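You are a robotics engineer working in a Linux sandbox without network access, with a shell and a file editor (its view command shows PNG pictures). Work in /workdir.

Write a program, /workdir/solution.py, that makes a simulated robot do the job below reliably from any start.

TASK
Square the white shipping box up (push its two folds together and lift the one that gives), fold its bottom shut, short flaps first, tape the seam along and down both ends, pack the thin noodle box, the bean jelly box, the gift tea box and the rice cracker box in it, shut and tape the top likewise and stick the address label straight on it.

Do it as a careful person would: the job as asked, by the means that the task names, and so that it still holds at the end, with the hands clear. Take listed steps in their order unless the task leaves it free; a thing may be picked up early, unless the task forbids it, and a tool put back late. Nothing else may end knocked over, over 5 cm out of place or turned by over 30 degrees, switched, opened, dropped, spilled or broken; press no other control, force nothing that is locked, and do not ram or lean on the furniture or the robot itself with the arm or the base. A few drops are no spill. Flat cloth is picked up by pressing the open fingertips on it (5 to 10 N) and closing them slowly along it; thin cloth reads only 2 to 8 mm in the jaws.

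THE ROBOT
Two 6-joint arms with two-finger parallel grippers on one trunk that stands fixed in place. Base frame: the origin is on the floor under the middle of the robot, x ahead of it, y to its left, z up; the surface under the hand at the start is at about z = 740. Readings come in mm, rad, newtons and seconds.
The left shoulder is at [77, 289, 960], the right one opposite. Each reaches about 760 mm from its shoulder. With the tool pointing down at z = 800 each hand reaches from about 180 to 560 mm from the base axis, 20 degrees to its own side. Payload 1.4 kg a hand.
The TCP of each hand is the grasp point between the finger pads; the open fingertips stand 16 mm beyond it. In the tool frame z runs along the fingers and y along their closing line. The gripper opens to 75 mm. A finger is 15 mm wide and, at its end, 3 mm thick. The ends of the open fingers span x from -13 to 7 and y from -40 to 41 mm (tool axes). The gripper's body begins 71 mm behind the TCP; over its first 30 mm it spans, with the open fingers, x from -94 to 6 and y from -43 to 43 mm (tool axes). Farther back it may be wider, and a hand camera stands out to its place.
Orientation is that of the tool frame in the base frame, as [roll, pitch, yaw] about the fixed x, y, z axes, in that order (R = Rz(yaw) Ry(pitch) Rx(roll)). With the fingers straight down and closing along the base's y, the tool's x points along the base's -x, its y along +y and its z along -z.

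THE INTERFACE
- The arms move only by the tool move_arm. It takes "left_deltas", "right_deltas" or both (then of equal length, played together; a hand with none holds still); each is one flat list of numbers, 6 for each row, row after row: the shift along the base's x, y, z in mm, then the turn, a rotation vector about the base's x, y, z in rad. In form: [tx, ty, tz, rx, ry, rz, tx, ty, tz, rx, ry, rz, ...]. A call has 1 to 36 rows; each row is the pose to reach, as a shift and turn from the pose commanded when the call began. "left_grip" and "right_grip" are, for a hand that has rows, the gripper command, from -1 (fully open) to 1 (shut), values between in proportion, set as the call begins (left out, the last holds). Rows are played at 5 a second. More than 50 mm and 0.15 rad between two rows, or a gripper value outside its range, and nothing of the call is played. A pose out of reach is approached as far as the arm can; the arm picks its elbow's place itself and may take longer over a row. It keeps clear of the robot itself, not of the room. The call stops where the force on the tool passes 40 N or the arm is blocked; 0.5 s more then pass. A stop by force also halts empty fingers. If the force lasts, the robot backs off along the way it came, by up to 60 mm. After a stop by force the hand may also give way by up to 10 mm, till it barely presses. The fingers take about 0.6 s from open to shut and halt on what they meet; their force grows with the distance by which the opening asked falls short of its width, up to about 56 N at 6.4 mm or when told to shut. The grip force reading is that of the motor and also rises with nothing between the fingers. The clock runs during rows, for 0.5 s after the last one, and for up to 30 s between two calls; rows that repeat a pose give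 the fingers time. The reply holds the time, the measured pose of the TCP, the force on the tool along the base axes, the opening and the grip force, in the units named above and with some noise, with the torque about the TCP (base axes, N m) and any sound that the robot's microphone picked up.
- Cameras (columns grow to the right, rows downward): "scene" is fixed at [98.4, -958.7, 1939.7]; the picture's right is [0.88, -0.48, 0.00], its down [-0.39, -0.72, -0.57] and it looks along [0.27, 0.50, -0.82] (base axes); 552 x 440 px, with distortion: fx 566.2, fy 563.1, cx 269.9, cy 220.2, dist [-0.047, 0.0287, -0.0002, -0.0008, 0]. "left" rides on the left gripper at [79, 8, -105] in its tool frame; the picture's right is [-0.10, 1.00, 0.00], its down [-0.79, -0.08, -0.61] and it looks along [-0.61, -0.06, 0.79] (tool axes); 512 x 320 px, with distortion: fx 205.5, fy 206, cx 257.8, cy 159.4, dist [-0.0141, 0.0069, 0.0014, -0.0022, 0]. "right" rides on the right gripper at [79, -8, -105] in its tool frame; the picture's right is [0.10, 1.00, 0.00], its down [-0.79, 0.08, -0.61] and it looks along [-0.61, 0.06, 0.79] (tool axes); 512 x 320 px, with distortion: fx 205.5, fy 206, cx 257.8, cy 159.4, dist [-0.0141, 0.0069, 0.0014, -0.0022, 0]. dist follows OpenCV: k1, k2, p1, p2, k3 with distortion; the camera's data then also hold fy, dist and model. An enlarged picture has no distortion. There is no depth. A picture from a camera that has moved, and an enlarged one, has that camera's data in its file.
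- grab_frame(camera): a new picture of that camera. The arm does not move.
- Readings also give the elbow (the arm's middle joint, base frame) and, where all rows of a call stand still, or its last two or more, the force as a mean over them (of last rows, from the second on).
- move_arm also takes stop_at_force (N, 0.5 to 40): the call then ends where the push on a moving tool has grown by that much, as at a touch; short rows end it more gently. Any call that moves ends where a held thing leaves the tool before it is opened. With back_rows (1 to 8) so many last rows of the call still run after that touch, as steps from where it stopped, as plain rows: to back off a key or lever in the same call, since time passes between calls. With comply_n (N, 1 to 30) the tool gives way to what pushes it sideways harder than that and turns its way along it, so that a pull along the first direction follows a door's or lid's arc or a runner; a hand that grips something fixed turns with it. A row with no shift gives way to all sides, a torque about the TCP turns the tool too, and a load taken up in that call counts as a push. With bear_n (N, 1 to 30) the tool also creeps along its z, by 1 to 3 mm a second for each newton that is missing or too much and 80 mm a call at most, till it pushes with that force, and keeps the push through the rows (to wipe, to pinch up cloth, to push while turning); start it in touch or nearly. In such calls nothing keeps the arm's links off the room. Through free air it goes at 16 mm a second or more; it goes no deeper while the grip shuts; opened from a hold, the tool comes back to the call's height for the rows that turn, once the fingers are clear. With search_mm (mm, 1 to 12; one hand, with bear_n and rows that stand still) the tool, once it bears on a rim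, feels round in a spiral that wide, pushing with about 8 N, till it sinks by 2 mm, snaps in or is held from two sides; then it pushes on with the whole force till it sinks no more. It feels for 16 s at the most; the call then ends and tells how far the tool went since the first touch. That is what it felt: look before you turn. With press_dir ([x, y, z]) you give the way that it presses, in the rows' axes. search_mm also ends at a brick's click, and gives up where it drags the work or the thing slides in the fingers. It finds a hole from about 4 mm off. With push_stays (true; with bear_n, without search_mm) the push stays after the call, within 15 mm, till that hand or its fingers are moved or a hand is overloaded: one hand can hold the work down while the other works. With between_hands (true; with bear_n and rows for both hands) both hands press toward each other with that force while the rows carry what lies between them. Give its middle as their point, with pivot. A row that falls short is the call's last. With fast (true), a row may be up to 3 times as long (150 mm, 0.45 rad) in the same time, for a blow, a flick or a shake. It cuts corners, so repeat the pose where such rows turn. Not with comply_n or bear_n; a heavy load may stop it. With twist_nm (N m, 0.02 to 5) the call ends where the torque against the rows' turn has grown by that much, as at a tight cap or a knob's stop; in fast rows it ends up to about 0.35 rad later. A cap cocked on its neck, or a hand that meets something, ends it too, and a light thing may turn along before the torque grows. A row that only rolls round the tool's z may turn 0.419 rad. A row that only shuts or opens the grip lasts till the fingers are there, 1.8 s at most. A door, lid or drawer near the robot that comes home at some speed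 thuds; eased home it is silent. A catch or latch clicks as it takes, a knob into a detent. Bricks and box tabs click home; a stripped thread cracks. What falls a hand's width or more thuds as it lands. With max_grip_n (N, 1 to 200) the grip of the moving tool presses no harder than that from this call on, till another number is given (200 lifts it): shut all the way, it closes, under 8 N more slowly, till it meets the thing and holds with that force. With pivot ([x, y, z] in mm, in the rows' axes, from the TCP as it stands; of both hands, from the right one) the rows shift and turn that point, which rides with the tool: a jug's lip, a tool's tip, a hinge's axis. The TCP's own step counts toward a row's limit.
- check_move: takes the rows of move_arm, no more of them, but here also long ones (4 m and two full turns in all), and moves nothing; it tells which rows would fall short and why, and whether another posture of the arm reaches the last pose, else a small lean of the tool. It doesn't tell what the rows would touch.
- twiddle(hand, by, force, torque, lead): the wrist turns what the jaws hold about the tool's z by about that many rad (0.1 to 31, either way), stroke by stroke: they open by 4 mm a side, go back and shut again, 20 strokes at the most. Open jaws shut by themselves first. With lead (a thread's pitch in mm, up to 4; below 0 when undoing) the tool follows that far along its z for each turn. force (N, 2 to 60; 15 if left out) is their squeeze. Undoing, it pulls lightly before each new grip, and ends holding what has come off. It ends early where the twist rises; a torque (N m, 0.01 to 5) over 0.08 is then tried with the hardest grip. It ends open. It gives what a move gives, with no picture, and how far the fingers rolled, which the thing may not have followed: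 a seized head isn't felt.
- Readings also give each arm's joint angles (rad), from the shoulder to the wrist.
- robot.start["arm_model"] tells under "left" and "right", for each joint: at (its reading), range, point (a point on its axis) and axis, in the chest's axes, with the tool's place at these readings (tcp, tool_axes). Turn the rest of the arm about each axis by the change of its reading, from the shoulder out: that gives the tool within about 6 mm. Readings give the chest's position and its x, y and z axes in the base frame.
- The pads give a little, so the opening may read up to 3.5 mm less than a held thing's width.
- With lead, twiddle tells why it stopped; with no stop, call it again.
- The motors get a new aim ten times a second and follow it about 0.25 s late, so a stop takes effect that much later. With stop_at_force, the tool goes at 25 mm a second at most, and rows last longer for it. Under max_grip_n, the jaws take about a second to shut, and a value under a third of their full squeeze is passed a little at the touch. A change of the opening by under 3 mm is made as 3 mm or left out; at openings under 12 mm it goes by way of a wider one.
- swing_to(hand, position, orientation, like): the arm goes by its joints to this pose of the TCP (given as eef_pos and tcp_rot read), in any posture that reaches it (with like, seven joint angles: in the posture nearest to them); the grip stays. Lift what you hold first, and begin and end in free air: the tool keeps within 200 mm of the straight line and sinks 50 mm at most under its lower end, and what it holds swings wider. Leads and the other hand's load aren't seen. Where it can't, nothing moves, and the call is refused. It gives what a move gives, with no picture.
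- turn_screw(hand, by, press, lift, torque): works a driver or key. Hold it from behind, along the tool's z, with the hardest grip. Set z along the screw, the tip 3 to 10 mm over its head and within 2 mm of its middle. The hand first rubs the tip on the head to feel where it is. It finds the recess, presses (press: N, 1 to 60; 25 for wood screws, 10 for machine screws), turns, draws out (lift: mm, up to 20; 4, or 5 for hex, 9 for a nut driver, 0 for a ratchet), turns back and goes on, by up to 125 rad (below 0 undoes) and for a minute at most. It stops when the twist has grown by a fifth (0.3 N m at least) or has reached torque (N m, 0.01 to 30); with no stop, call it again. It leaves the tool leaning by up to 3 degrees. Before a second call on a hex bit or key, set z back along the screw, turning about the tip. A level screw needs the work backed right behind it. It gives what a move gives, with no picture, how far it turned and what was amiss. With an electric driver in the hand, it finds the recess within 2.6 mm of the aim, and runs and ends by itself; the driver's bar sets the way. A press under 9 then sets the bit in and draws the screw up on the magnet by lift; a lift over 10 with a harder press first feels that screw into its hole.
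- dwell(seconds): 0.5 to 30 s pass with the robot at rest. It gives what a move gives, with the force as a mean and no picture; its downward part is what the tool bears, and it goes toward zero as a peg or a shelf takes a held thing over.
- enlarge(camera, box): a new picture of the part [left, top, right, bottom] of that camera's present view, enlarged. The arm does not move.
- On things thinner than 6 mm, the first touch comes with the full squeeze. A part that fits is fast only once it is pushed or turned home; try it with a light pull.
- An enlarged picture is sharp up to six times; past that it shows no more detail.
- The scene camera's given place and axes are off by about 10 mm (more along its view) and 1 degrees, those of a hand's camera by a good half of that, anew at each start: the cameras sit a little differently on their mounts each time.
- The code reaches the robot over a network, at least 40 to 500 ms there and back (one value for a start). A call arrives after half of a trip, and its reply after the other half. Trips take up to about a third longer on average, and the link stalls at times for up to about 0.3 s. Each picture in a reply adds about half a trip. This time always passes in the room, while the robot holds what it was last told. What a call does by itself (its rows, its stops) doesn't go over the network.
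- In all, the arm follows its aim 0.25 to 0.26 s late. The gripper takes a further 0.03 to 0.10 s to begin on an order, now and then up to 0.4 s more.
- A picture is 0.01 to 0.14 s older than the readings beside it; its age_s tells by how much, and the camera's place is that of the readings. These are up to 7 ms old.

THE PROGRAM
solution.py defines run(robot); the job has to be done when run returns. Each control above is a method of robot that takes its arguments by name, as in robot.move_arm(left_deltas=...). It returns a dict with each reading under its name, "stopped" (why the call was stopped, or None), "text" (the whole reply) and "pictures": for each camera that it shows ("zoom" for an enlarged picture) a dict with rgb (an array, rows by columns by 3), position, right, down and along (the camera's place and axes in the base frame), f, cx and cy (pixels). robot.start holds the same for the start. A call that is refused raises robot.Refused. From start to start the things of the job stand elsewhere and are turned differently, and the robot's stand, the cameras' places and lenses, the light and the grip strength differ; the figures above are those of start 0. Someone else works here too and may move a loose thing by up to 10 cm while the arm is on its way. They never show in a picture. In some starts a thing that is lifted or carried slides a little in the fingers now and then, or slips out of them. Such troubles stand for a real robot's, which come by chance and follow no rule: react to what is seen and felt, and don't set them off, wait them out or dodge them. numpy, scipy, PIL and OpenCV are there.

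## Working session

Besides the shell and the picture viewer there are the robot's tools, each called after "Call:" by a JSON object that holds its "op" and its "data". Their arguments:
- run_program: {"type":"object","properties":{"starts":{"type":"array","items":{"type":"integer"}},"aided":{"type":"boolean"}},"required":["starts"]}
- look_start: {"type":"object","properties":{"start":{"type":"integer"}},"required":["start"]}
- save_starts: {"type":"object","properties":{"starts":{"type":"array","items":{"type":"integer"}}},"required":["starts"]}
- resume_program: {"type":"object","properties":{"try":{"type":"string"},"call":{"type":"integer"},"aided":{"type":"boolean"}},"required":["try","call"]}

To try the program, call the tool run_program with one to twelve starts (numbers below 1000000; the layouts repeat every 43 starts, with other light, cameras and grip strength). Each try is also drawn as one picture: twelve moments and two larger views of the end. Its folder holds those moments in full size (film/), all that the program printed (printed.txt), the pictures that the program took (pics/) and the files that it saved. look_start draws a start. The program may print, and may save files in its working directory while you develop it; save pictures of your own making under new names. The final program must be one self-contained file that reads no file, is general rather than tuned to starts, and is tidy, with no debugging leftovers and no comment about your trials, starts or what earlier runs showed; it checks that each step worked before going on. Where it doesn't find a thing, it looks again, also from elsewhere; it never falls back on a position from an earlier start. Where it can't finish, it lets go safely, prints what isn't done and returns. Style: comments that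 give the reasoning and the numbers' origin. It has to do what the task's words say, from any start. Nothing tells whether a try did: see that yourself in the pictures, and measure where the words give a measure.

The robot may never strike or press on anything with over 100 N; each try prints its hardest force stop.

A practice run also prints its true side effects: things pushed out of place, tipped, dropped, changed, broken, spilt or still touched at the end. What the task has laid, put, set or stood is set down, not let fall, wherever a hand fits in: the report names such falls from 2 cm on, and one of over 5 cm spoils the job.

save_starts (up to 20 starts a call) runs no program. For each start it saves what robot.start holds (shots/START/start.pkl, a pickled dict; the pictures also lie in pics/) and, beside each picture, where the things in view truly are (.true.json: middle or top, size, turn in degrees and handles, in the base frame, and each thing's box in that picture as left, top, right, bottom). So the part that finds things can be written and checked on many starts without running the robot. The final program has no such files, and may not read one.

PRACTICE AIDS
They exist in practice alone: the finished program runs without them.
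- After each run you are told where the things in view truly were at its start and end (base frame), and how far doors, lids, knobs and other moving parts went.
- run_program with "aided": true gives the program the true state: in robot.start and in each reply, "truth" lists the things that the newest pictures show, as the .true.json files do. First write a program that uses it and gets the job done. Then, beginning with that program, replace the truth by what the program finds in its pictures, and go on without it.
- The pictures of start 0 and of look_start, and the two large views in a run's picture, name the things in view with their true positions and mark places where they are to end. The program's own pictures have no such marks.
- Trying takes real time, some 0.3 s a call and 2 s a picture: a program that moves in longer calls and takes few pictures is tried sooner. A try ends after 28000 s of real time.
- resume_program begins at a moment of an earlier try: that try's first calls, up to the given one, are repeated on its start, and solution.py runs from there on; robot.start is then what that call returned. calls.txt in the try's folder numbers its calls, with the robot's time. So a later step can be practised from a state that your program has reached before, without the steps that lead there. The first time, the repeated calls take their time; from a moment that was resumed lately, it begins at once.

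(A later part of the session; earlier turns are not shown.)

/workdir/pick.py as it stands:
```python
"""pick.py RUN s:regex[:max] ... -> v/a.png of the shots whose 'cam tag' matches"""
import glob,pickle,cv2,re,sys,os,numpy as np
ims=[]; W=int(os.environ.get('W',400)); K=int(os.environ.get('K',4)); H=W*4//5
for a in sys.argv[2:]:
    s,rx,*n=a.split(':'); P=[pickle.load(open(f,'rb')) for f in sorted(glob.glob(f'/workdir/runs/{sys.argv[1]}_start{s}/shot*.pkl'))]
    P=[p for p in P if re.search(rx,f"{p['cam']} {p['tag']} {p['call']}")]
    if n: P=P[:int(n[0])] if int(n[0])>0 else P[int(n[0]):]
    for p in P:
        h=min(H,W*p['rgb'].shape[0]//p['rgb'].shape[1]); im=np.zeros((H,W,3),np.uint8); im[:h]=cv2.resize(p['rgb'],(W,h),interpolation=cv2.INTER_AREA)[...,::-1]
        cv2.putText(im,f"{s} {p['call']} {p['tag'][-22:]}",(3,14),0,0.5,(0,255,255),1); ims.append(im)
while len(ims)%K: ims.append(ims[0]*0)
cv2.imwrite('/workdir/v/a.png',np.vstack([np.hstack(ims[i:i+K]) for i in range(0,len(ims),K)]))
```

```bash
cd /workdir && cat src/steps2.py
```

```text
from steps1 import *


class Flaps:
    """Poses of the hands at the flaps of the upright carton; the top of `box` is where the flaps lie when shut."""

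    def __init__(self, box):
        self.box, self.u, self.v = box, box.u, box.v
        self.low_left = tool(-Z + 1.54 * box.u + 0.14 * box.v, -Z)      # leaning 57 degrees, for the left arm's reach

    def upright(self, lean):
        return turn(self.u, lean) @ tool(-Z, -self.v)

    def short(self, h, angle, push=0.0, off=0.0, up=0.0):
        """A hand at its short flap: the left one with shut fingers, the right one with the outer of its open fingers.

        From 45 degrees on the tips slide toward the crease, so that their friction holds the light carton down."""
        out = SIDE[h] * self.u
        along, normal = cosd(angle) * Z - sind(angle) * out, cosd(angle) * out + sind(angle) * Z
        tip = self.box.at(0, -14, up - 5.5) + LONG / 2 * out + np.interp(angle, [45, 90], [70, 62]) * along + (off + 2) * normal
        if h == 'left':
            return (*by_tip(tip + 4 * normal, self.low_left), -push * normal)
        return (*by_tip(tip - 37.5 * out, self.upright(np.interp(angle, [0, 90], [20, 10]))), -push * normal)

    def bridge(self, up, push=0.0, along=0.0):
        """The open right hand in the middle, one finger on each short flap."""
        return (*by_tip(self.box.at(along, -14, up - 3.5), self.upright(10 + max(0, up) / 8)), -push * Z)

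    def slanted(self, lean, out):
        return turn(self.u, out) @ tool(-sind(lean) * self.u - cosd(lean) * Z, Z)

    def long_held(self, side, angle, back=0.0, down=0.0):
        """The left hand holding a long flap (side -1: the near one) by its left end."""
        fold = turn(side * self.u, angle)
        R = fold @ tool(sind(82) * self.u - cosd(82) * Z, -Z)
        return self.box.at(0, side * 87, -2) + fold @ (66 * Z - 103 * self.u) - back * R[:, 2], R, -down * Z

    def on_near(self, up, push, across):
        return (*by_tip(self.box.at(50, across, 2.5 + up), self.slanted(25, 25)), -push * Z)

    def on_both(self, up, push=0.0, across=0.0, along=-78.0, angle=90.0):
        """The left hand, half open, one finger on either side of the seam; it pushes square to a far flap at this angle."""
        lean = 55 + 9 * cosd(angle)                                     # flatter where it is high, for the arm's reach
        return (*by_tip(self.box.at(along, across, 4.5 + up), tool(sind(lean) * self.u - cosd(lean) * Z, -Z)),
                -push * (cosd(angle) * self.v + sind(angle) * Z))

    def on_far(self, angle, push, off=0.0):
        """As on_both, the far finger 68 mm from the crease of the far flap."""
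        return self.on_both(68 * cosd(angle) + off * sind(angle), push, 68 * (1 - sind(angle)) + off * cosd(angle), -78 - 12 * cosd(angle), angle)


class Closing(Opening):
    # ------------------------------------------------------------ folding

    def straighten(self, state):
        """Sets the carton square on the station, held by two adjoining flaps: sheared by 7 degrees, it would buckle under the folding."""
        def gripping(h, lean, pose, shear, off=0.0, up=0.0):
            box = Block(pose, state.size + up * Z)
            if h == 'left':
                return box.at(-65 - 87 * sind(shear), -87 * cosd(shear), off - 16), tool(sind(lean) * box.u - cosd(lean) * Z, -Z)
            return box.at(LONG / 2, 0, off - 22), turn(Z, -shear) @ Flaps(box).upright(lean)

        def way(h, shear):
            here, there = (self.box.pose, self.shear), (self.station, shear)
            leaning = lambda lean: [gripping(h, lean, *w) for w in ((*here, 60), here, (*here, 0, 4), (*there, 0, 4), there)]
            leans = (52, 60, 42, 32, 68) if h == 'left' else (30, 20, 10, 40)
            return leaning(*self.choose(h, lambda lean: leaning(lean)[1:], [(lean,) for lean in leans], 0.05))

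        for slack in (1, 1.2, 1.4, 1.7, 2):
            self.find_box(state)
            miss = np.abs(np.r_[self.box.pose - self.station, self.shear])
            if (miss < slack * vec(12, 12, 4, 2.5)).all():
                return
            ways = {h: way(h, -1) for h in HANDS}
            if miss[2] > 20 or self.room('left', ways['left'][1:]) < -0.03:         # the right hand alone brings it near first
                ways = {'right': way('right', self.shear)}
            self.swing(**{h: self.in_reach(h, w[0]) for h, w in ways.items()}, grip={h: -0.2 for h in ways})
            self.move(**{h: w[1] for h, w in ways.items()}, speed=60)
            self.move(**{h: w[1] for h, w in ways.items()}, hold=4, grip={h: 1 for h in ways}, max_grip_n=200)
            self.note('straighten', *map(self.gap, ways))  #dev
            if min(map(self.gap, ways)) > 1.5:                          # each has its flap
                self.move(**{h: w[2:] for h, w in ways.items()}, speed=50, spin=0.2)
                self.box = Block(self.station, state.size)
            self.move(**{h: self.goal(h) for h in ways}, hold=3, grip={h: 0 for h in ways})
            self.move(**{h: self.in_reach(h, raised(self.goal(h), 60)) for h in ways})
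            self.rest()
        raise Trouble('the carton does not stay square on its place')

    def fold_short_flaps(self):
        """A flap needs about 4 N, far more than the carton's friction bears, so both are folded at once and alike."""
        at = Flaps(self.box)
        both = lambda *ways: {h: [at.short(h, *w) for w in ways] for h in HANDS}
        self.swing(left=at.short('left', 0, 0, 70)[:2], right=at.short('right', 0, 0, 110, 35)[:2], grip={'left': 1, 'right': -1})
        self.move(**both((0, 0, 25, 35), (0, 0, 15)))
        self.settle(**{h: at.short(h, 0, 0, 15) for h in HANDS}, within=2, tries=1)
        self.move(**both((0,), (8, 2), (25, 2.7)), speed=40)
        self.move(**both((45, 3.3), (65, 4)), speed=50)
        self.move(**both((80, 4.5), (94, 4.5)), speed=50)
        push = 4.5
        while push < 9 and self.tip('left')[2] > at.box.at(0)[2] - 1:   # the right finger has to pass over this flap
            push += 0.7
            self.move(left=at.short('left', 94, push))
        # The empty carton follows the sliding finger by about 9 mm, the packed one stays. Sunk 20 mm, the fingers' wedges
        # still hold both flaps if they are 10 mm off the middle; each further try aims a little differently.
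        middle = (-9 if self.goods else 0) + next(self.aims)
        self.move(right=at.bridge(2, 3, middle - 4), speed=40)
        self.move(right=at.bridge(-20, 5, middle), speed=40)
        self.move(left=[at.short('left', 70, 0, 5), at.short('left', 40, 0, 60)], speed=80)
        self.note('bridge', push, self.tip('right') - at.box.at(0), look='left')  #dev

    def press_near_flap(self, at):
        self.swing(right=at.on_near(100, 0, -70)[:2], grip={'right': 1})
        self.move(right=[at.on_near(*w) for w in ((75, 0, -62), (55, 2, -52), (25, 5, -42), (0, 11, -38))], speed=50)

    def bend_long_flap(self):
        """Gripped and turned about its crease, the flap does not push the carton away. Returns False if it is missed or jams.

        It jams on short flaps that stand up by 6 degrees, so the right hand holds them down: itself, or with the near flap."""
        at, side = Flaps(self.box), self.upright[0]
        self.move(left=at.long_held(side, 0, 70), grip={'left': -0.2})
        if side > 0:
            self.press_near_flap(at)
        self.move(left=at.long_held(side, 0), speed=60)
        self.grip('left', 1, max_grip_n=200)
        self.note('long flap', side, self.gap('left'), self.pose('left')[0] - self.goal('left')[0])  #dev
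        bends = self.gap('left') > 1.5
        if bends:
            self.move(left=[at.long_held(side, a, 0, 3) for a in (10, 22, 35)], spin=0.4)
            self.note('bent', self.pose('left')[0] - self.goal('left')[0], truth=True)  #dev
            bends = (self.pose('left')[0] - self.goal('left')[0])[2] < 8           # a jammed flap holds the hand up
        if bends:
            self.upright.pop(0)
        else:
            self.move(left=[at.long_held(side, a) for a in (20, 0)])
            self.grip('left', 0)
            self.move(left=at.long_held(side, 0, 70))
        self.move(right=[at.bridge(0), at.bridge(120)] if side < 0 else [at.on_near(0, 0, -38), at.on_near(100, 0, -65)], speed=100)
        self.rest('right')
        if bends:
            self.move(left=[at.long_held(side, a, 0, 3) for a in (50, 64, 75)], spin=0.4)
            self.move(left=[at.long_held(side, a, 0, 1) for a in (60, 42)])
            self.grip('left', 0)
            self.move(left=at.long_held(side, 42, 70))
        return bends

    def square_up(self, state):
        self.straighten(state)
        self.aims = cycle((0, 5, -5))
        self.upright = [-1, 1]                                          # the long flaps that are still to be bent

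    def fold_flaps(self, shut):
        """Folds the short flaps of the standing carton in, and the long ones half over them."""
        for _ in range(5):
            if self.box.size[2] > shut.size[2]:
                self.box = Block(self.box.pose, shut.size)
            else:
                self.spin(shut, -90)
            if -1 in self.upright:
                self.fold_short_flaps()
            while self.upright and self.bend_long_flap():
                pass
            self.rest()
            if not self.upright:
                return
        raise Trouble('the long flaps do not fold over the short ones')

    def lid_is_flat(self, at):
        """Whether the pressing left hand has sunk as far as the shut flaps let it, and stays on the seam."""
        miss = self.tip('left') - at.box.at(0)
        self.note('pressed', miss @ at.v, miss[2])  #dev
        return miss[2] < 0.5 and abs(miss @ at.v) < 11

    def press_flaps(self):
        """Presses the half-bent long flaps flat. The left hand stays on them. Returns False, the hands at rest, if they do not lie flat."""
        at = Flaps(self.box)
        self.swing(left=self.in_reach('left', at.on_both(105, 0, 45, -90, 30)), grip={'left': 0})
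        self.press_near_flap(at)
        self.move(left=[at.on_far(*w) for w in ((28, 0, 12), (36, 1), (50, 3), (64, 4.5), (77, 6), (90, 10))], speed=50)
        across = 0.0
        for _ in range(3):                                              # the far flap's slope pushes the soft arm aside
            miss = (self.tip('left') - at.box.at(0)) @ at.v
            if abs(miss) < 4:
                break
            across -= miss
            self.move(left=at.on_both(0, 10, across), speed=40)
        self.move(left=at.on_both(0, 20, across / 2), right=at.on_near(0, 0, -38))
        self.move(right=at.on_near(90, 0, -60))
        self.rest('right')
        if self.lid_is_flat(at):
            return True
        self.move(left=[at.on_both(0), at.on_far(60, 0), at.on_far(36, 0, 25)], speed=60)
        self.rest('left')
        return False

    def hold_flaps(self, taped):
        """Puts the left hand on the seam, where it also keeps the carton from sliding under the gun."""
        if not taped:
            return self.press_flaps()
        at = Flaps(self.box)
        self.swing(left=self.in_reach('left', at.on_both(55)), grip={'left': 0})
        self.move(left=[at.on_both(0), at.on_both(0, 20)], speed=80)
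        return True

    # ------------------------------------------------------------ taping

    def fetch_gun(self):
        for _ in range(4):
            if self.room('right', [TAPING.lying(self.gun)]) < 0:
                self.shift_gun([self.parking])
            if self.take_gun(TAPING):
                self.arm['right'].works_at = TAPING.in_tool(TAPING.ROLLER)
                self.move(right=self.above('right', TAPING.lying(self.gun), 175), speed=80)
                return
        raise Trouble('the tape gun cannot be picked up')

    def park_gun(self):
        self.bring_gun(TAPING, self.parking)
        self.rest('right')

    def stroke(self):
        """Lays tape from about 50 mm down the right end over the top, to 25 mm short of the left end, and cuts it."""
        box, at = self.box, Flaps(self.box)
        u, end = box.u, -95
        gun = lambda along, up, lean, push=0 * Z: TAPING.rolling(box.at(along, 0, up), u, lean, push)
        self.swing(right=gun(190, -30, 25)[:2])
        self.note('gun up', truth=True, look='right')  #dev
        low = -52 if box.size[2] > 150 else -47                         # on the shut carton, clear of the bottom's tape
        self.move(right=gun(150, low, 25), speed=60)
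        self.settle(right=gun(150, low, 25)[:2])
        self.move(right=gun(134, low, 25), speed=30)
        # 6.5 N make the tape stick, 9 N would tip the carton; the roller goes wide round the corner so as not to catch it.
        self.move(right=[gun(134, low, 25, -6.5 * u), gun(134, -5, 25, -6.5 * u), gun(134, 8, 25, -4 * u), gun(132, 22, 25, -1 * u)], speed=25)
        self.move(right=[gun(118, 22, 15), gun(108, 17, 10), gun(105, 14, 5, -5 * Z), gun(20, 12, 0, -7 * Z)], speed=35)
        self.move(left=[at.on_both(0), at.on_both(35), at.on_both(50, along=-220)])
        self.rest('left')
        self.move(right=gun(end, 12, 0, -7 * Z), speed=40)
        self.move(right=[gun(end, 12, lean, -6 * Z) for lean in (15, 25, 32, 38)], spin=0.25, hold=2)     # tipping it cuts the tape
        self.move(right=[gun(end, 12, 35), gun(end, 60, 20), gun(220, 60, 15)], speed=120)

    def turn_by(self, by):
        """Turns the carton and slides it to the station, pinched between the fingertips by two opposite walls.

        The left hand's wall has to face between 55 and 152 degrees, or the arms cross; so the turn may fall short of `by`."""
        box = self.box
        n = max((box.u, box.v, -box.u, -box.v), key=lambda d: d @ turn(Z, 107 if by < 0 else 80) @ X)
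        by = max(by, 55 - heading(n))
        half = LONG / 2 + 2 if abs(n @ box.u) > 0.9 else WIDE / 2 + 4
        # The tips' friction turns the empty carton. The packed one takes about 0.45 N m, so they also push toward the leading corners.
        pinch, lever = (6, 0) if self.goods else (9, np.clip(-by / 8, -1, 1) * half / 5)
        shift = Block(self.station, box.size).c - box.c

        def at(h, lean, s, off=0.0, up=0.0, push=0.0):
            out = turn(Z, s * by) @ n * -SIDE[h]
            p = box.at(0, 0, -22) + s * shift + half * out + lever * cross(out, Z)
            p, R = against(p, out, self.outward(h, p, lean, None if h == 'left' else -out), box.at(0)[2])
            return p + off * out + up * Z, R, -push * out

        def way(h, lean):
            return ([at(h, lean, 0, 18, 50), at(h, lean, 0, 18), at(h, lean, 0, -3)] + [at(h, lean, s, push=pinch) for s in np.linspace(0, 1, 7)]
                    + [at(h, lean, 1), at(h, lean, 1, 18), at(h, lean, 1, 18, 50)])

        ways = {h: way(h, *self.choose(h, lambda lean: way(h, lean), [(lean,) for lean in leans]))
                for h, leans in (('left', (40, 50, 60, 70)), ('right', (0, 10, 20, 30, 40)))}
        self.swing(**{h: w[0][:2] for h, w in ways.items()}, grip={'left': 1, 'right': 1})
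        self.move(**{h: w[1:] for h, w in ways.items()}, speed=70)
        self.rest()
        self.box = Block((*self.station[:2], box.yaw + by), box.size)

    def spin(self, state, yaw, further=0, slack=1.0):
        """Brings the carton to the station at this yaw, clockwise unless it is just past it, and by `further` degrees more."""
        self.box = Block((*self.box.pose[:2], yaw + further + wrap(self.box.yaw - yaw - 60, 180) + 60), state.size)
        for attempt in range(8):
            self.find_box(state, WALLS[state])
            by, allowed = yaw - self.box.yaw, slack * (1 + attempt / 6)
            if abs(by) < 4.5 * allowed and np.linalg.norm(self.box.pose[:2] - self.station[:2]) < 14 * allowed:
                return
            self.turn_by(by)
        raise Trouble('the carton does not turn as it should')

    def taped(self):
        """Where the hands at rest see tape: down the right end, on the right and left halves of the seam, and down the left end."""
        box, views = self.box, self.look()

        def brown(places, normal):
            points = np.array([[box.at(along, across, up) for across in (-13, 13)] for along, up in places])
            samples = [view.sample(BROWN, points) for view in views if (view.place - points[0, 0]) @ normal > 20]
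            strongest = np.fmax.reduce(np.concatenate(samples + [np.full((len(places), 1), np.nan)], 1), 1)
            self.note('   brown', np.round(strongest, 2).tolist())  #dev
            return not (strongest < 0.15).any()                         # what is hidden counts for nothing

        ends = [brown([(side * 123.5, up) for up in (-12, -28)], side * box.u) for side in (1, -1)]
        halves = [brown([(side * along, 0) for along in range(0, 111, 18)], Z) for side in (1, -1)]
        return ends[0], halves[0], halves[1], ends[1]

    def tape(self, state):
        """The gun reaches only the right end, so the seam gets two overlapping strips, with a half turn between them."""
        self.shift_gun([self.parking])
        further = 0
        for _ in range(8):
            self.spin(state, -90, further)
            right_end, right, left, left_end = self.taped()
            self.note('strip', right_end, right, left, left_end, truth=True)  #dev
            self.save(f'strip{state.size[2]:.0f}_{self.calls}')  #dev
            further = 180 * (right_end and right)
            if further and left and left_end:
                return
            if not further and self.hold_flaps(left):
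                self.fetch_gun()
                self.stroke()
                self.park_gun()
        raise Trouble('the tape does not stick all along the seam')

    # ------------------------------------------------------------ turning over

    def stand_up(self):
        """From the tube to standing on its top flaps, the bottom flaps up."""
        for attempt in range(6):
            if self.find_box(TUBE, STANDING) is STANDING:
                return
            if self.shear > 7 + attempt:                                # the fingertips would slide on its leaning ends
                self.square_again()
            else:
                self.tumble((-33, 35), 193, 168, -50, 9 + 0.5 * self.shear)
        raise Trouble('the carton does not stand up')

    def turn_over(self):
        for _ in range(6):
            state = self.find_box(BOTTOM_UP, LYING, OPEN)
            if state is OPEN:
                return
            self.tumble(*(((-60, 117), 200, 148, 15) if state is BOTTOM_UP else ((3, 40), 113, 92, -48)))
        raise Trouble('the carton does not tip over')
```

```bash
cd /workdir && cat src/vision.py
```

```text
from core import *


# ---------------------------------------------------------------- seeing

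def colour(hue, width=22.0):
    """A channel that is high where a picture has a strong colour of this hue (degrees)."""
    def channel(rgb):
        r, g, b = np.moveaxis(rgb / (rgb.max(2, keepdims=True) + 15), 2, 0)
        x, y = r - (g + b) / 2, 0.866 * (g - b)
        ahead, beside = x * cosd(hue) + y * sind(hue), y * cosd(hue) - x * sind(hue)
        return np.maximum(ahead - 0.4 * np.abs(beside) / np.tan(np.radians(width)), 0)
    return channel


def white(rgb):
    """Brightness on a log scale, so that an edge is as strong in any exposure."""
    return np.log(rgb.min(2) + 25)


def dark(rgb):
    return -np.log(rgb.max(2) + 25)


RED, BROWN, GREEN, BLUE, PURPLE = colour(0, 14), colour(28, 16), colour(120, 30), colour(215), colour(272)


class View:
    """A hand camera's picture without its distortion, and where it was truly taken."""

    def __init__(self, picture, hand, arms, joints, gaps):
        self.hand, self.arms, self.joints, self.gaps = hand, arms, joints, gaps
        self.focus, self.centre = vec(picture['f'], picture.get('fy', picture['f'])), vec(picture['cx'], picture['cy'])
        lens = np.array([[self.focus[0], 0, self.centre[0]], [0, self.focus[1], self.centre[1]], [0, 0, 1]])
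        flat = lambda image: cv2.undistort(image.astype(np.float32), lens, np.array(picture.get('dist', np.zeros(5)), float))
        self.covered = flat(np.ones(picture['rgb'].shape[:2])) > 0.99
        rgb = cv2.GaussianBlur(flat(picture['rgb']), (0, 0), 0.7)
        grey = rgb[(rgb.min(2) > 0.7 * rgb.max(2)) & (rgb.min(2) > 70)].sum(0) + 1      # table, card and walls
        self.rgb = (rgb * grey.mean() / grey).astype(np.float32)
        p, R = arms[hand].chain(joints[hand])[:2]
        axes = Rotation.from_matrix(np.c_[picture['right'], picture['down'], picture['along']]).as_matrix()
        self.mount = R.T @ (picture['position'] - p), R.T @ axes
        self.sag = arms[hand].sag(joints[hand])
        self.images = {}
        self.update()

    def image(self, channel):
        if channel not in self.images:
            self.images[channel] = np.float32(channel(self.rgb))
        return self.images[channel]

    def camera(self, error):
        p, R = self.arms[self.hand].true_pose(self.joints[self.hand], error, self.sag)
        return p + R @ (self.mount[0] + self.mount[1] @ error[11:14]), R @ self.mount[1] @ expm(error[14:17])

    def update(self):
        """Takes over the arms' present calibration, and masks out what the robot hides."""
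        self.place, self.axes = self.camera(self.arms[self.hand].error)
        hidden = np.uint8(~self.covered)
        for h, arm in self.arms.items():
            for part in arm.parts(self.joints[h], self.gaps[h])[:3 if h == self.hand else None]:
                rim = (part[:, None, :3] + (part[:, 3:, None] + 5) * np.vstack([self.axes.T, -self.axes.T])).reshape(-1, 3)
                rim = rim[(rim - self.place) @ self.axes[:, 2] > 15]
                if len(rim) > 2:
                    cv2.fillConvexPoly(hidden, cv2.convexHull(np.int32(self.project(rim).clip(-4000, 4000))), 1)
        hidden[[0, -1]] = hidden[:, [0, -1]] = 1
        self.clear = cv2.dilate(hidden, np.ones((5, 5))) == 0

    def project(self, points, camera=None):
        place, axes = camera or (self.place, self.axes)
        local = (points - place) @ axes
        return local[..., :2] / np.maximum(local[..., 2:], 1) * self.focus + self.centre

    def on_level(self, pixels, height):
        """The points at this height that these pixels show."""
        rays = np.c_[(pixels - self.centre) / self.focus, np.ones(len(pixels))] @ self.axes.T
        return self.place + rays * (height - self.place[2]) / np.minimum(rays[:, 2:], -1e-3)

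    def index(self, pixels):
        rows, columns = self.clear.shape
        return np.clip(pixels[..., 1] + 0.5, 0, rows - 1).astype(int), np.clip(pixels[..., 0] + 0.5, 0, columns - 1).astype(int)

    def detail(self, p):
        """How well the view shows the surroundings of a place on the table."""
        points = p + np.array([(a, b, 0) for a in (-50, 0, 50) for b in (-50, 0, 50)])
        sight = p - self.place
        shown = self.clear[self.index(self.project(points))].mean() * (sight @ self.axes[:, 2] > 30)
        return shown ** 2 * abs(sight[2]) / np.linalg.norm(sight) ** 3

    def sample(self, channel, points):
        """The channel's value at these points; nan where the view does not show them."""
        at = self.index(self.project(points))
        return np.where(self.clear[at], self.image(channel)[at], np.nan)

    def edge_distances(self, channel):
        """For each of 16 directions, the distance (px) to the nearest edge that rises that way."""
        dx, dy = (cv2.Sobel(cv2.GaussianBlur(self.image(channel), (0, 0), 0.7), cv2.CV_32F, *d) for d in ((1, 0), (0, 1)))
        edges = (cv2.Canny(np.int16(1000 * dx), np.int16(1000 * dy), 130, 200, L2gradient=True) > 0) & self.clear
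        angle = np.degrees(np.arctan2(dy, dx))
        return np.array([cv2.distanceTransform(np.uint8(~(edges & (np.abs(wrap(angle - 22.5 * k)) < 20))), cv2.DIST_L2, 3)
                         for k in range(16)]).clip(0, 99)

    def outline(self, points, along, inward, faces):
        """Where a shape's edge points lie in the picture, their normals there, and which of them can be seen."""
        pixels = self.project(points)
        step = self.project(points + along) - pixels
        length = np.linalg.norm(step, axis=-1, keepdims=True) + 1e-9
        normal = step[..., ::-1] * [-1, 1] / length
        normal *= np.where(((self.project(points + inward) - pixels) * normal).sum(-1, keepdims=True) < 0, -1, 1)
        sight = self.place - points
        a, b = ((sight * face).sum(-1) > 0 for face in faces)
        seen = (a ^ b) & (sight @ self.axes[:, 2] < -25) & self.clear[self.index(pixels)]
        return pixels, normal, seen

    def edges_near(self, shape, pose, reach):
        """The strongest edge within `reach` px of each of the shape's points: which points, where, normals, strengths, how many are in view."""
        pixels, normal, seen = self.outline(*shape.at(pose))
        steps = np.arange(-reach - 1, reach + 1.01, 0.5)
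        lines = pixels[:, None] + steps[:, None] * normal[:, None]
        beside = normal[:, None, ::-1] * [1.5, -1.5]
        image = self.image(shape.channel)
        profile = sum(map_coordinates(image, np.moveaxis(lines + k * beside, 2, 0)[::-1], order=1, mode='nearest') for k in (-1, 0, 1)) / 3
        rise = (profile[:, 2:] - profile[:, :-2]) * self.clear[self.index(lines[:, 1:-1])]
        peak = (rise[:, 1:-1] >= rise[:, :-2]) & (rise[:, 1:-1] > rise[:, 2:])
        best = np.argmax(peak * rise[:, 1:-1] * np.exp(-(steps[2:-2] / reach) ** 2), 1) + 1
        a, b, c = (rise[np.arange(len(best)), best + k] for k in (-1, 0, 1))
        offset = steps[best + 1] + 0.25 * np.clip((a - c) / np.minimum(a - 2 * b + c, -1e-9), -2, 2)
        found = np.flatnonzero(seen & (b > 0.025) & (b >= np.maximum(a, c)))
        return found, (pixels + offset[:, None] * normal)[found], normal[found], b[found], seen.sum()


class Shape:
    """A thing's edges as points in its own frame, whose origin lies `floor` mm over the table.

    An edge is (start, end, normal of one face, normal of the other, direction into the thing). It is seen where
    just one of the faces looks at the camera, and there the channel rises into the thing."""
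    wide_shears = (0,)

    def __init__(self, channel, edges, step, leans=1, floor=0.0):
        self.channel, self.leans, self.floor, rows = channel, leans, floor, []
        for a, b, *directions in np.array(edges, float):
            n = max(1, round(np.linalg.norm(b - a) / step))
            rows += [(a + (b - a) * (k + 0.5) / n, unit(b - a), *directions) for k in range(n)]
        self.rows = np.array(rows).transpose(1, 0, 2)

    def at(self, pose):
        """pose: x, y, yaw and, if given, shear, height, roll and pitch (mm, degrees)."""
        x, y, yaw, shear, height, roll, pitch = np.r_[pose, np.zeros(7 - len(pose))]
        frame = np.eye(3)
        frame[[0, self.leans], self.leans] = sind(shear), cosd(shear)
        frame = turn(Z, yaw) @ turn(X, roll) @ turn(Y, pitch) @ frame
        points, along, inward = self.rows[[0, 1, 4]] @ frame.T
        return points + vec(x, y, TABLE + self.floor + height), along, inward, self.rows[2:4] @ np.linalg.inv(frame)


def cuboid(size, foot=(0, 0, 0)):
    """The edges of a cuboid whose underside's middle is at `foot`."""
    half, edges = vec(*size) / 2, []
    middle = vec(*foot) + half * Z
    for along, first, second in ((X, Y, Z), (Y, Z, X), (Z, X, Y)):
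        for a in (first, -first):
            for b in (second, -second):
                edges.append((middle + (a + b - along) * half, middle + (a + b + along) * half, a, b, -(a + b)))
    return edges


def border(*corners):
    """The edges of a level patch along these corners, which go round it counterclockwise."""
    corners = np.array(corners, float)
    return [(a, b, Z, -Z, unit(cross(Z, b - a))) for a, b in zip(corners, corners[1:])]


def search(shape, views, places, yaws, slack=5.0, shears=(0,)):
    """The poses of the grid that lay the shape's edges on those of the pictures best, within `slack` px; the best first."""
    places = np.c_[places, np.zeros(len(places))]
    turns = [(yaw, shear) for yaw in yaws for shear in shears]
    scores = np.zeros((len(turns), len(places)))
    for view in views:
        distances = view.edge_distances(shape.channel)
        for score, turned in zip(scores, turns):
            points, *rest = shape.at((0, 0, *turned))
            pixels, normal, seen = view.outline(points + places[:, None], *rest)
            direction = np.rint(np.arctan2(normal[..., 1], normal[..., 0]) * 8 / np.pi).astype(int) % 16
            match = np.maximum(1 - (distances[(direction, *view.index(pixels))] / slack) ** 2, 0)
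            score += (seen * (match - 0.3)).sum(1)              # 0.3: what a wrong pose finds by chance
    best = []
    for k in np.argsort(-scores, axis=None)[:400]:
        pose = np.r_[places[k % len(places), :2], turns[k // len(places)]]
        if len(best) < 4 and all(np.abs(pose - other).max() > 17 for other in best):
            best.append(pose)
    return best


def grid(centre, reach, step):
    steps = np.arange(-(reach // step), reach // step + 1) * step
    return np.array([(centre[0] + a, centre[1] + b) for a in steps for b in steps if np.hypot(a, b) <= reach + step / 2])


class Match:
    """A shape's pose, refined on the pictures. spread: how far each of the pose's numbers may plausibly be off."""

    def __init__(self, shape, views, pose, spread=(15, 15, 8), reaches=(7, 4, 2.5)):
        self.shape, self.views = shape, views
        free = np.flatnonzero(spread)
        start = np.r_[pose, np.zeros(7 - len(pose))]
        scale = np.eye(7)[free] * np.array(spread)[free, None]
        x = np.zeros(len(free))
        for reach in reaches:
            self.edges = [view.edges_near(shape, start + x @ scale, reach) for view in views]
            x = least_squares(lambda x: np.r_[self.misses(start + x @ scale), x], x, loss='cauchy', f_scale=reach / 3.5, max_nfev=12).x
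        self.pose = start + x @ scale
        hit = np.abs(self.misses(self.pose)) < 1.2
        self.hits, self.seen = int(hit.sum()), sum(e[4] for e in self.edges)
        self.share = self.hits / max(self.seen, 1)
        self.score = hit @ np.minimum(np.concatenate([e[3] for e in self.edges]) / 0.07, 1) - 0.3 * self.seen      # shadows have soft edges

    def misses(self, pose, cameras=None):
        points = self.shape.at(pose)[0]
        return np.concatenate([((view.project(points[found], cameras and cameras[k]) - pixels) * normal).sum(1)
                               for k, (view, (found, pixels, normal, *_)) in enumerate(zip(self.views, self.edges))])


def best_match(shape, views, poses, **options):
    return max((Match(shape, views, pose, **options) for pose in poses), key=lambda match: match.score)


def nearby(shape, views, guess, good, shears=(0,)):
    """The shape within 30 mm and 9 degrees of the guess, if that share of its edges is found there."""
    poses = search(shape, views, grid(guess, 30, 6), guess[2] + np.arange(-9, 10, 3), 4, shears)
    match = best_match(shape, views, poses, spread=(15, 15, 8, max(shears)))
    return match if match.hits >= 20 and match.share >= good else None


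def around(shape, views, guess, good, shears=(0,), reach=170):
    """The shape near the guess, or else as far from it as a push or a slip may have taken it."""
    wide = lambda: search(shape, views, grid(guess, reach, 6 + reach / 40), guess[2] + np.arange(-45, 46, 5), 6, shape.wide_shears)
    return nearby(shape, views, guess, good, shears) or best_match(shape, views, wide(), spread=(15, 15, 8, max(shears)))


def locate(shape, views, height, yaws, channel=None, reach=45, allowed=lambda p: True):
    """Finds a coloured thing anywhere on the table: patches of its colour tell where to try its shape."""
    spots = []
    for view in views:
        strong = np.uint8((view.image(channel or shape.channel) > 0.2) & view.clear)
        _, _, stats, middles = cv2.connectedComponentsWithStats(cv2.morphologyEx(strong, cv2.MORPH_CLOSE, np.ones((5, 5))))
        for p, area in zip(view.on_level(middles[1:], TABLE + height), stats[1:, cv2.CC_STAT_AREA]):
            if 15 < area < 25000 and 170 < p[0] < 820 and -900 < p[1] < 500 and allowed(p):
                spots.append(p)
    spots, matches = np.array(spots), []
    while len(spots) and len(matches) < 4:
        near = np.linalg.norm(spots - spots[:, None], axis=2) < 35
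        group = near[near.sum(1).argmax()]
        p, spots = spots[group].mean(0), spots[~group]
        close = sorted(views, key=lambda view: -view.detail(p))[:4]
        matches.append(best_match(shape, close, search(shape, close, grid(p, reach, 7), yaws, slack=4)))
    return max((m for m in matches if allowed(m.pose)), key=lambda m: m.score, default=None)


def flat_carton():
    """The flaps of the flat carton's upper layer; the origin lies under the middle of the lower layer's long wall."""
    edges = []
    for left, right, end in ((-117, 47, 133), (53, 287, 137)):
        at = lambda along, across: (along, across, np.interp(along, [-120, 50], [7.5, 13.5]))
        edges += border(at(right, 56), at(right, end), at(left, end), at(left, 56))
        edges += border(at(left, -56), at(left, -end), at(right, -end), at(right, -56))
    return Shape(white, edges, 12)


def panel(middle, a, b, normal):
    """The edges of a rectangle that reaches by a and by b either way from its middle, seen from one side only."""
    return [(middle + side - along, middle + side + along, normal, 0 * Z, -unit(side)) for side, along in ((a, b), (-a, b), (b, a), (-b, a))]


class Carton(Shape):
    """The opened carton as white panels between dark slots and creases.

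    axis: the way the tube runs; flaps: at which of its ends (-1, 1) the flaps still stand out;
    lids: whether the other ends are shut, rather than left out of the shape."""

    def __init__(self, axis, flaps, lids=True):
        across = Y + Z - axis
        low, high = (137 if end in flaps else 52.3 for end in (-1, 1))
        self.size = 247 * X + 177 * across + (low + high) * axis
        middle, edges = self.size[2] / 2 * Z + (low - high) / 2 * axis, []
        for out, along, far, half, hinge in ((X, across, 123.5, 88.5, 47), (across, X, 88.5, 123.5, 50.5)):
            for n in (out, -out):
                edges += panel(middle + far * n, (half - 1) * along, (hinge - 1) * axis, n)
                for end in flaps:
                    edges += panel(middle + far * n + end * (hinge + 43.5) * axis, (half - 6.5) * along, 42.5 * axis, n)
        for end in {-1, 1} - set(flaps) if lids else ():
            edges += panel(middle + end * 52.3 * axis, 117 * X, 87 * across, end * axis)
        self.shears = (-12, 0, 12) if len(flaps) == 2 else (0,)
        super().__init__(white, edges, 16, leans=int(across.argmax()))


class Item(Shape):
    """One of the goods, upright or on its side, lying `floor` mm over the table."""

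    def __init__(self, name, on_side=False, floor=0.0):
        (length, width, height), channel = GOODS[name]
        self.size = (length, height, width) if on_side else (length, width, height)
        super().__init__(channel, cuboid(self.size), 8, floor=floor)


FLAT = flat_carton()
TUBE, STANDING, BOTTOM_UP = Carton(Y, (-1, 1)), Carton(Z, (-1, 1)), Carton(Z, (-1,))
LYING, OPEN, SHUT = Carton(Y, (-1,)), Carton(Z, (1,)), Carton(Z, ())
WALLS = {BOTTOM_UP: Carton(Z, (-1,), False), SHUT: Carton(Z, (), False)}        # for a carton with half-folded flaps
TUBE.wide_shears = (0, 20, 40, 60)                      # it may have sunk back toward flat
# The gun's blue handle and hub; its x points from the handle to the roller.
GUN = Shape(BLUE, cuboid((128, 22, 32), (-89.5, -18, 13))
            + border(*[(37.5 + 36.5 * cosd(a), 9 + 36.5 * sind(a), 55) for a in range(0, 361, 18)]), 10)
# The white of the label on its feeder; its x points to the red band, which takes the last 14 of its 114 mm.
LABEL = Shape(white, border((43, -38, 75), (43, 38, 75), (-57, 38, 75), (-57, -38, 75), (43, -38, 75)), 8)
# That band on the shut carton, in the label's frame; and by itself, drooping by 45 degrees from the hand that holds the label.
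BAND = Shape(RED, panel(50 * X, 7 * X, 38 * Y, Z), 4, floor=SHUT.size[2])
HANGING_BAND = Shape(RED, panel(0 * X, 7 * unit(X - Z), 38 * Y, X + Z), 4, floor=SHUT.size[2] + 22)
GOODS = {'thin noodle box': ((140, 48, 28), BLUE), 'bean jelly box': ((130, 40, 30), PURPLE),
         'gift tea box': ((100, 52, 40), GREEN), 'rice cracker box': ((90, 54, 40), BROWN)}

# What the makers' figures allow an arm's errors to be (see Arm.error).
ERRORS = np.r_[np.radians([1, 1, 1, 3, 3, 3, 0.7, 1.2]), 4, 3, 2, 5, 5, 7, np.radians([0.5, 0.5, 0.5])]
UNCALIBRATED = dict(spread=(30, 30, 10, 0, 15, 4, 4), reaches=(14, 9, 5, 2.5))


def calibrate(arms, views, guess):
    """Finds both arms' errors, and the flat carton's pose, from views of it. Returns the pose and the views that agree."""
    matches = []
    for view in views:          # at first each view finds the carton by itself, with all six freedoms
        poses = search(FLAT, [view], grid(guess, 90, 12), guess[2] + np.arange(-15, 16, 5), slack=9)
        matches.append(best_match(FLAT, [view], poses[:2], **UNCALIBRATED))
    matches = [m for m in matches if m.share > 0.7 and m.hits > 30]
    if not matches:
        return guess, []
    x = np.r_[np.zeros(34), np.median([m.pose[:3] for m in matches], 0)]
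    errors = lambda x: dict(zip(HANDS, x[:34].reshape(2, 17) * ERRORS))

    def misses(x):
        error = errors(x)
        return np.concatenate([m.misses(x[34:], [m.views[0].camera(error[m.views[0].hand])]) for m in matches])

    for scale in (6, 1.5, 0.8):
        # A view's points err together, so three px count as one standard deviation.
        robust = lambda r: np.sign(r) * scale * np.sqrt(np.log1p((r / scale) ** 2))
        x = least_squares(lambda x: np.r_[robust(misses(x)) / 2, x[:34]], x, max_nfev=12).x
        for h in HANDS:
            arms[h].error = errors(x)[h]
        for view in views:
            view.update()
        matches = [Match(FLAT, [view], x[34:], spread=(1, 1, 0.3), reaches=(scale + 2,)) for view in views]
        matches = [m for m in matches if m.share > 0.6 and m.hits > 15]
        if not matches:
            break
    return x[34:], [m.views[0] for m in matches]


def table_edge(views, flat):
    """The x of the table's near edge, which runs along y: nearer than that, the views show the brown floor."""
    xs = np.arange(120, flat[0], 3.0)
    points = np.array([[(x, y, TABLE) for y in range(-600, 200, 20)] for x in xs])
    brown = np.concatenate([view.sample(BROWN, points) for view in views], 1)
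    share = (brown > 0.15).sum(1) / (np.isfinite(brown).sum(1) + 1)
    return xs[share > 0.25].max(initial=xs[0])
```

```bash
cd /workdir && cat dry2.py && cat t36.py && cat ofl.py && cat ed.py && W=480 K=3 python3 pick.py 091 '96:^(scene|left|right).* 54[345]$' '104:^(scene|left|right).* 55[123]$'
```

```text
"""dry run with perfectly following arms on the truth of the saved starts; finders return what was expected"""
import warnings; warnings.simplefilter('ignore')
import sys,os,traceback,json,glob; sys.path.insert(0,'/workdir'); os.chdir('/tmp')
from dev2 import *
import dev2
dev2._log[0]=sys.stdout
def things(n):
    T={}
    for f in glob.glob(f'/workdir/shots/{n}/pics/*.true.json'):
        for t in json.load(open(f))['things']: T[t['name'].replace('white shipping ','')]=t
    return T
GUNS={0:(460,-657,2),4:(537,-591,20),7:(519,-696,27),9:(531,-660,-3),11:(445,-567,-1),14:(526,-670,1)}
EDGES={0:252,4:291,7:270,9:258,11:153,14:300}
class R0:
    Refused=KeyError
    def __init__(s,n): s.start=pickle.load(open(f'/workdir/shots/{n}/start.pkl','rb'))
def make(n,verbose=False):
    b=dev(Job)(R0(n)); seen={}; b.tight=seen; b.time=0; T=things(n); C=type(b)
    if 'box' in T: b.flat=vec(*T['box']['centre'][:2],T['box']['yaw'])
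    else:
        k=[k for k in ('box back wall','box left wall','box right wall') if k in T][0]; t=T[k]; u=unit(cross(Z,vec(*t['axis'])*[1,1,0])); u*=-np.sign(u[1])
        b.flat=vec(*(vec(*t['centre'])-{'box back wall':170,'box left wall':-35,'box right wall':205}[k]*u)[:2],heading(u))
    b.goods={k:Block((*T[k]['centre'][:2],T[k]['yaw']),GOODS[k][0]) for k in GOODS}; t=T['address label']; b.label=vec(*t['centre'][:2],t['yaw']+90)
    low=min(x.outline()[:,0].min() for x in b.obstacles()+[flat_block(b.flat)])
    b.edge=EDGES.get(n,min(low-25,300)); b.gun=vec(*GUNS.get(n,(*(flat_block(b.flat).at(0)[:2]*[0,1]+[b.edge+240,-360]),10)))
    for f in sorted(glob.glob('/workdir/runs/08[01]*/s0.ck'))+['/tmp/s26.ck']:
        if (int(f.split('_start')[1].split('/')[0])%43 if '_start' in f else 26)==n:
            d=pickle.load(open(f,'rb')); b.flat,b.edge,b.gun,b.label,b.goods=(d[k] for k in ('flat','edge','gun','label','goods'))
    if os.environ.get('TURN'): B=flat_block(b.flat); b.flat=part_of(B.pose+[0,0,float(os.environ['TURN'])],(-85,0),(0,0,0)).pose
    b.home=b.gun; b.free_to=flat_block(b.flat).outline()[:,0].max()
    def play(s,tracks,grip=None,**o):
        s.time+=max(len(t) for t in tracks.values())/5+0.9
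        st=[f for f in traceback.extract_stack() if 'steps' in f.filename or 'survey' in f.filename]; w=f'{st[-1].name}:{st[-1].lineno}'; names=[f.name for f in st]
        for h,t in tracks.items():
            s.aim[h],s.push[h]=t[-1]; q=np.zeros(7); q[Arm.JOINTS]=t[-1][0]; s.now[h+'_joint angles']=q
            if grip and h in grip: s.now[h+'_finger_gap']=max(37.5*(1-grip[h]),0 if not o else 21 if 'take_gun' in names else s.goods[s.current].size[1] if 'take' in names else 3)
            r=s.arm[h].range; Q=np.array([x[0] for x in t]); room=np.minimum(Q-r[:,0],r[:,1]-Q).min(0)
            def rec(k,d): seen[f'{w} {h[0]} {k}']=min(seen.get(f'{w} {h[0]} {k}',99),round(float(d),2 if k[0]=='j' else None))
            if names[-1]=='rest' and len(st)>1: w=f'{st[-2].name}:{st[-2].lineno}r'
            if room.min()<0.02: rec('j%d'%(room.argmin()+1),room.min())
            if not s.collide: continue
            O={k.split()[1]:v for k,v in s.goods.items() if not(k==s.current and {'take','put','hand_on','put_in','draw_near','bring'}&set(names))}
            if 'take_label' not in names: O['feeder']=s.obstacles()[0]
            if not any('gun' in k for k in names) and not s.arm['right'].load[0]: O.update({f'gun{i}':x for i,x in enumerate(gun_blocks(s.gun))})
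            if s.box and (sys._getframe(1).f_code.co_name=='swing' or {'hand_on','draw_near','take','take_gun','lay_gun'}&set(names)) and not(names[-1]=='rest' and {'turn_by','tumble'}&set(names)): O['box']=s.box
            for q in Q[::2]:
                parts=s.arm[h].parts(q,s.gap(h)); B=np.vstack(parts[:7])
                for k,o_ in O.items():
                    d=(o_.distance(B[:,:3])-B[:,3]).min()
                    if d<3: rec(k,d)
                P=np.vstack(parts[2:7]); d=(P[:,2]-P[:,3]).min()-TABLE
                if d<6: rec('table',d)
                d=(np.maximum.reduce([B[:,0]-170,B[:,2]-890,np.abs(B[:,1])-440])-B[:,3]).min()
                if d<3: rec('plate',d)
        if s.collide:
            for k in list(range(0,max(len(t) for t in tracks.values()),2))+[999]:
                P={h:s.arm[h].parts(tracks[h][min(k,len(tracks[h])-1)][0] if h in tracks else s.aim[h],s.gap(h)) for h in HANDS}
                far=lambda A,B:(np.linalg.norm(A[:,None,:3]-B[:,:3],axis=2)-A[:,3:]-B[:,3]).min()
                d=far(np.vstack(P['left'])[::3],np.vstack(P['right'])[::3])
                if d<0: rec('arm',d)
                d=min(far(np.vstack(P[a][5:]),np.vstack(P[b][3:4]+P[b][5:])) for a,b in (HANDS,HANDS[::-1]))
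                if d<60: rec('ARM',d)
    C.play=play; C.look=lambda s,*a:[]; C.save=lambda *a:None; b.current=None; b.collide=True
    C.note=lambda s,*a,**k:verbose and print('  ',*a)
    C.find_gun=lambda s,v,near=None:near; C.find_label=C.find_gun; C.find_item=lambda s,n,v,near:s.goods[n]; C.check_goods=lambda *a:None; C.follow=lambda *a:True; C.gun_has_moved=lambda *a:False
    C.find_flat=lambda s,*a:s.flat; C.find=lambda s,*a:s.box; C.follow_box=lambda *a:1
    import steps3,types
    steps3.search=lambda *a:0; steps3.best_match=lambda *a,**k:types.SimpleNamespace(pose=np.r_[b.box.at(50,42)[:2],b.box.yaw],hits=30,seen=30)
    t0=C.tumble
    def tu(s,*a): t0(s,*a); s.state={TUBE:STANDING,BOTTOM_UP:LYING,LYING:OPEN}[s.state]
    C.tumble=tu; b.state=TUBE; b.strips=0
    def tp(s): s.strips+=1; return [(0,0,0,0),(1,1,0,0),(0,0,1,1),(1,1,1,1)][(s.strips-1)%4]
    C.taped=tp; C.lid_is_flat=lambda *a:True
    def fb(s,*states):
        if s.state not in states: s.state=states[0]
        state=s.state; s.box=Block(s.box.pose,state.size); s.shear=0
        if state is TUBE and not hasattr(s,'again'): s.shear=15; s.again=1
        if state is STANDING and not hasattr(s,'once'): s.box=Block(s.box.pose+[65,0,3],state.size); s.once=1
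        return state
    C.find_box=fb
    d0,n0=C.drag,C.next_move
    def drag(s,g,**w):
        d0(s,g,**w); sh={h:(x[4][0]-x[3][0])[:2] for h,x in w.items()}; s.plan+=str(len(w))
        if len(w)==2:
            p0={h:(x[3][0]+TIP*x[3][1][:,2])[:2] for h,x in w.items()}; p={h:p0[h]+sh[h] for h in w}; yaw=s.flat[2]+wrap(heading(p['right']-p['left'])-heading(p0['right']-p0['left']))
            s.flat=np.r_[(p['right']+p['left'])/2-85*turn(Z,yaw)[:2,0],yaw]
        elif 'right' in w: s.flat=s.flat+[*sh['right'],0]
        else: i=s.goods[s.current]; s.goods[s.current]=Block(i.pose+[*sh['left'],0],i.size)
    def nm(s): r=n0(s); s.current=r[1]; s.plan+=r[0].__name__[0]+r[1].split()[1][0]+' '; return r
    b.plan=''; C.drag,C.next_move=drag,nm; b.rest(); b.time=0
    return b
def go(b,which=None):
    for k,(name,step) in enumerate(b.steps()):
        if k and (which is None or k in which):
            try: step()
            except Trouble as e: return f'{name}: {e} '+' '.join(f'{f.name}:{f.lineno}' for f in traceback.extract_tb(e.__traceback__) if 'steps' in f.filename)
    return 'ok'
if __name__=='__main__':
    for n in [int(a) for a in sys.argv[1:] if a!='v'] or range(20):
        b=make(n,'v' in sys.argv); t=time.time(); r=go(b,os.environ.get('UPTO') and range(int(os.environ['UPTO'])+1))
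        print(n,r,round(b.time),b.station,getattr(b,'parking',''),b.plan,'; '.join(f'{k} {v}' for k,v in b.tight.items()),f'({time.time()-t:.0f}s)',flush=True)
import warnings; warnings.simplefilter('ignore')
from ofl import *
import steps3,time
from steps3 import *
P=shots('089_start109'); idx=[i for i,p in enumerate(P) if 387<=p['call']<=399 and p['cam']!='scene']; print([(P[i]['call'],P[i]['cam']) for i in idx])
V=views_of('089_start109',idx)[-6:]
t=time.time(); m=around(OPEN,V,vec(402,-232,-92),0.42,(0,),320); print(m.pose,m.hits,m.seen,m.score,time.time()-t)
J=Job.__new__(Job); J.__dict__.update(pickle.load(open('runs/089_start109/s7.ck','rb'))); J.note=lambda *a,**k:print(*a)
J.box=Block(m.pose,OPEN.size); J.fallen={'thin noodle box'}; J.goods['thin noodle box']=Block((359,-23,0),(140,48,28)); J.check_goods(V)
"""offline helpers for src modules"""
import sys,pickle,glob; sys.path.insert(0,'/workdir/src')
from vision import *
np.set_printoptions(precision=1,suppress=True,linewidth=220)
def start(n): return pickle.load(open(f'/workdir/shots/{n}/start.pkl','rb'))
def mkarms(S): return {h:Arm(S['arm_model'][h],np.array(S['chest position'])) for h in HANDS}
def mkview(pic,h,st,arms): return View(pic,h,arms,{k:np.array(st[k+'_joint angles'])[Arm.JOINTS] for k in HANDS},{k:st[k+'_finger_gap'] for k in HANDS})
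def shots(run): return [pickle.load(open(f,'rb')) for f in sorted(glob.glob(f'/workdir/runs/{run}/shot*.pkl'))]
def draw(view,items=(),k=1,tag=''):
    im=np.uint8(np.clip(view.rgb,0,255))[...,::-1].copy(); im[~view.clear]=im[~view.clear]*0.6+[0,0,50]
    im=cv2.resize(im,None,fx=k,fy=k,interpolation=cv2.INTER_CUBIC)
    for shape,pose in items:
        px,n,seen=view.outline(*shape.at(pose))
        for p in px[seen]: cv2.circle(im,tuple(np.int32(((p+.5)*k-.5)*4)),4,(0,0,255),-1,cv2.LINE_AA,2)
    im=im[::-1,::-1].copy(); cv2.putText(im,tag,(3,14),0,0.5,(0,255,255),1); return im
def sheet(ims,cols=3,name='a'):
    ims=list(ims)
    while len(ims)%cols: ims.append(ims[0]*0)
    cv2.imwrite(f'/workdir/v/{name}.png',np.vstack([np.hstack(ims[i:i+cols]) for i in range(0,len(ims),cols)]))
def views_of(run,idx):
    P=shots(run); arms=mkarms(pickle.load(open(f'/workdir/runs/{run}/s0.ck','rb'))['now'] if 0 else start(0)); V=[]
    ck=sorted(glob.glob(f'/workdir/runs/{run}/*.ck'))[0]; import steps3; arms=pickle.load(open(ck,'rb'))['arm']
    for i in idx:
        p=P[i]
        for h in HANDS: arms[h].error=p['error'][h]; arms[h].load=p['load'][h]
        V.append(mkview(p,p['cam'],p['state'],arms))
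    return V
def sub(f,a,b):
    f='/workdir/'+(f if '.' in f else f'src/{f}.py'); s=open(f).read(); assert a in s,(f,a); open(f,'w').write(s.replace(a,b))
def cut(f,a,b,new):
    f='/workdir/'+(f if '.' in f else f'src/{f}.py'); s=open(f).read(); i=s.index(a); j=s.index(b,i) if b else len(s); open(f,'w').write(s[:i]+new+s[j:])
```

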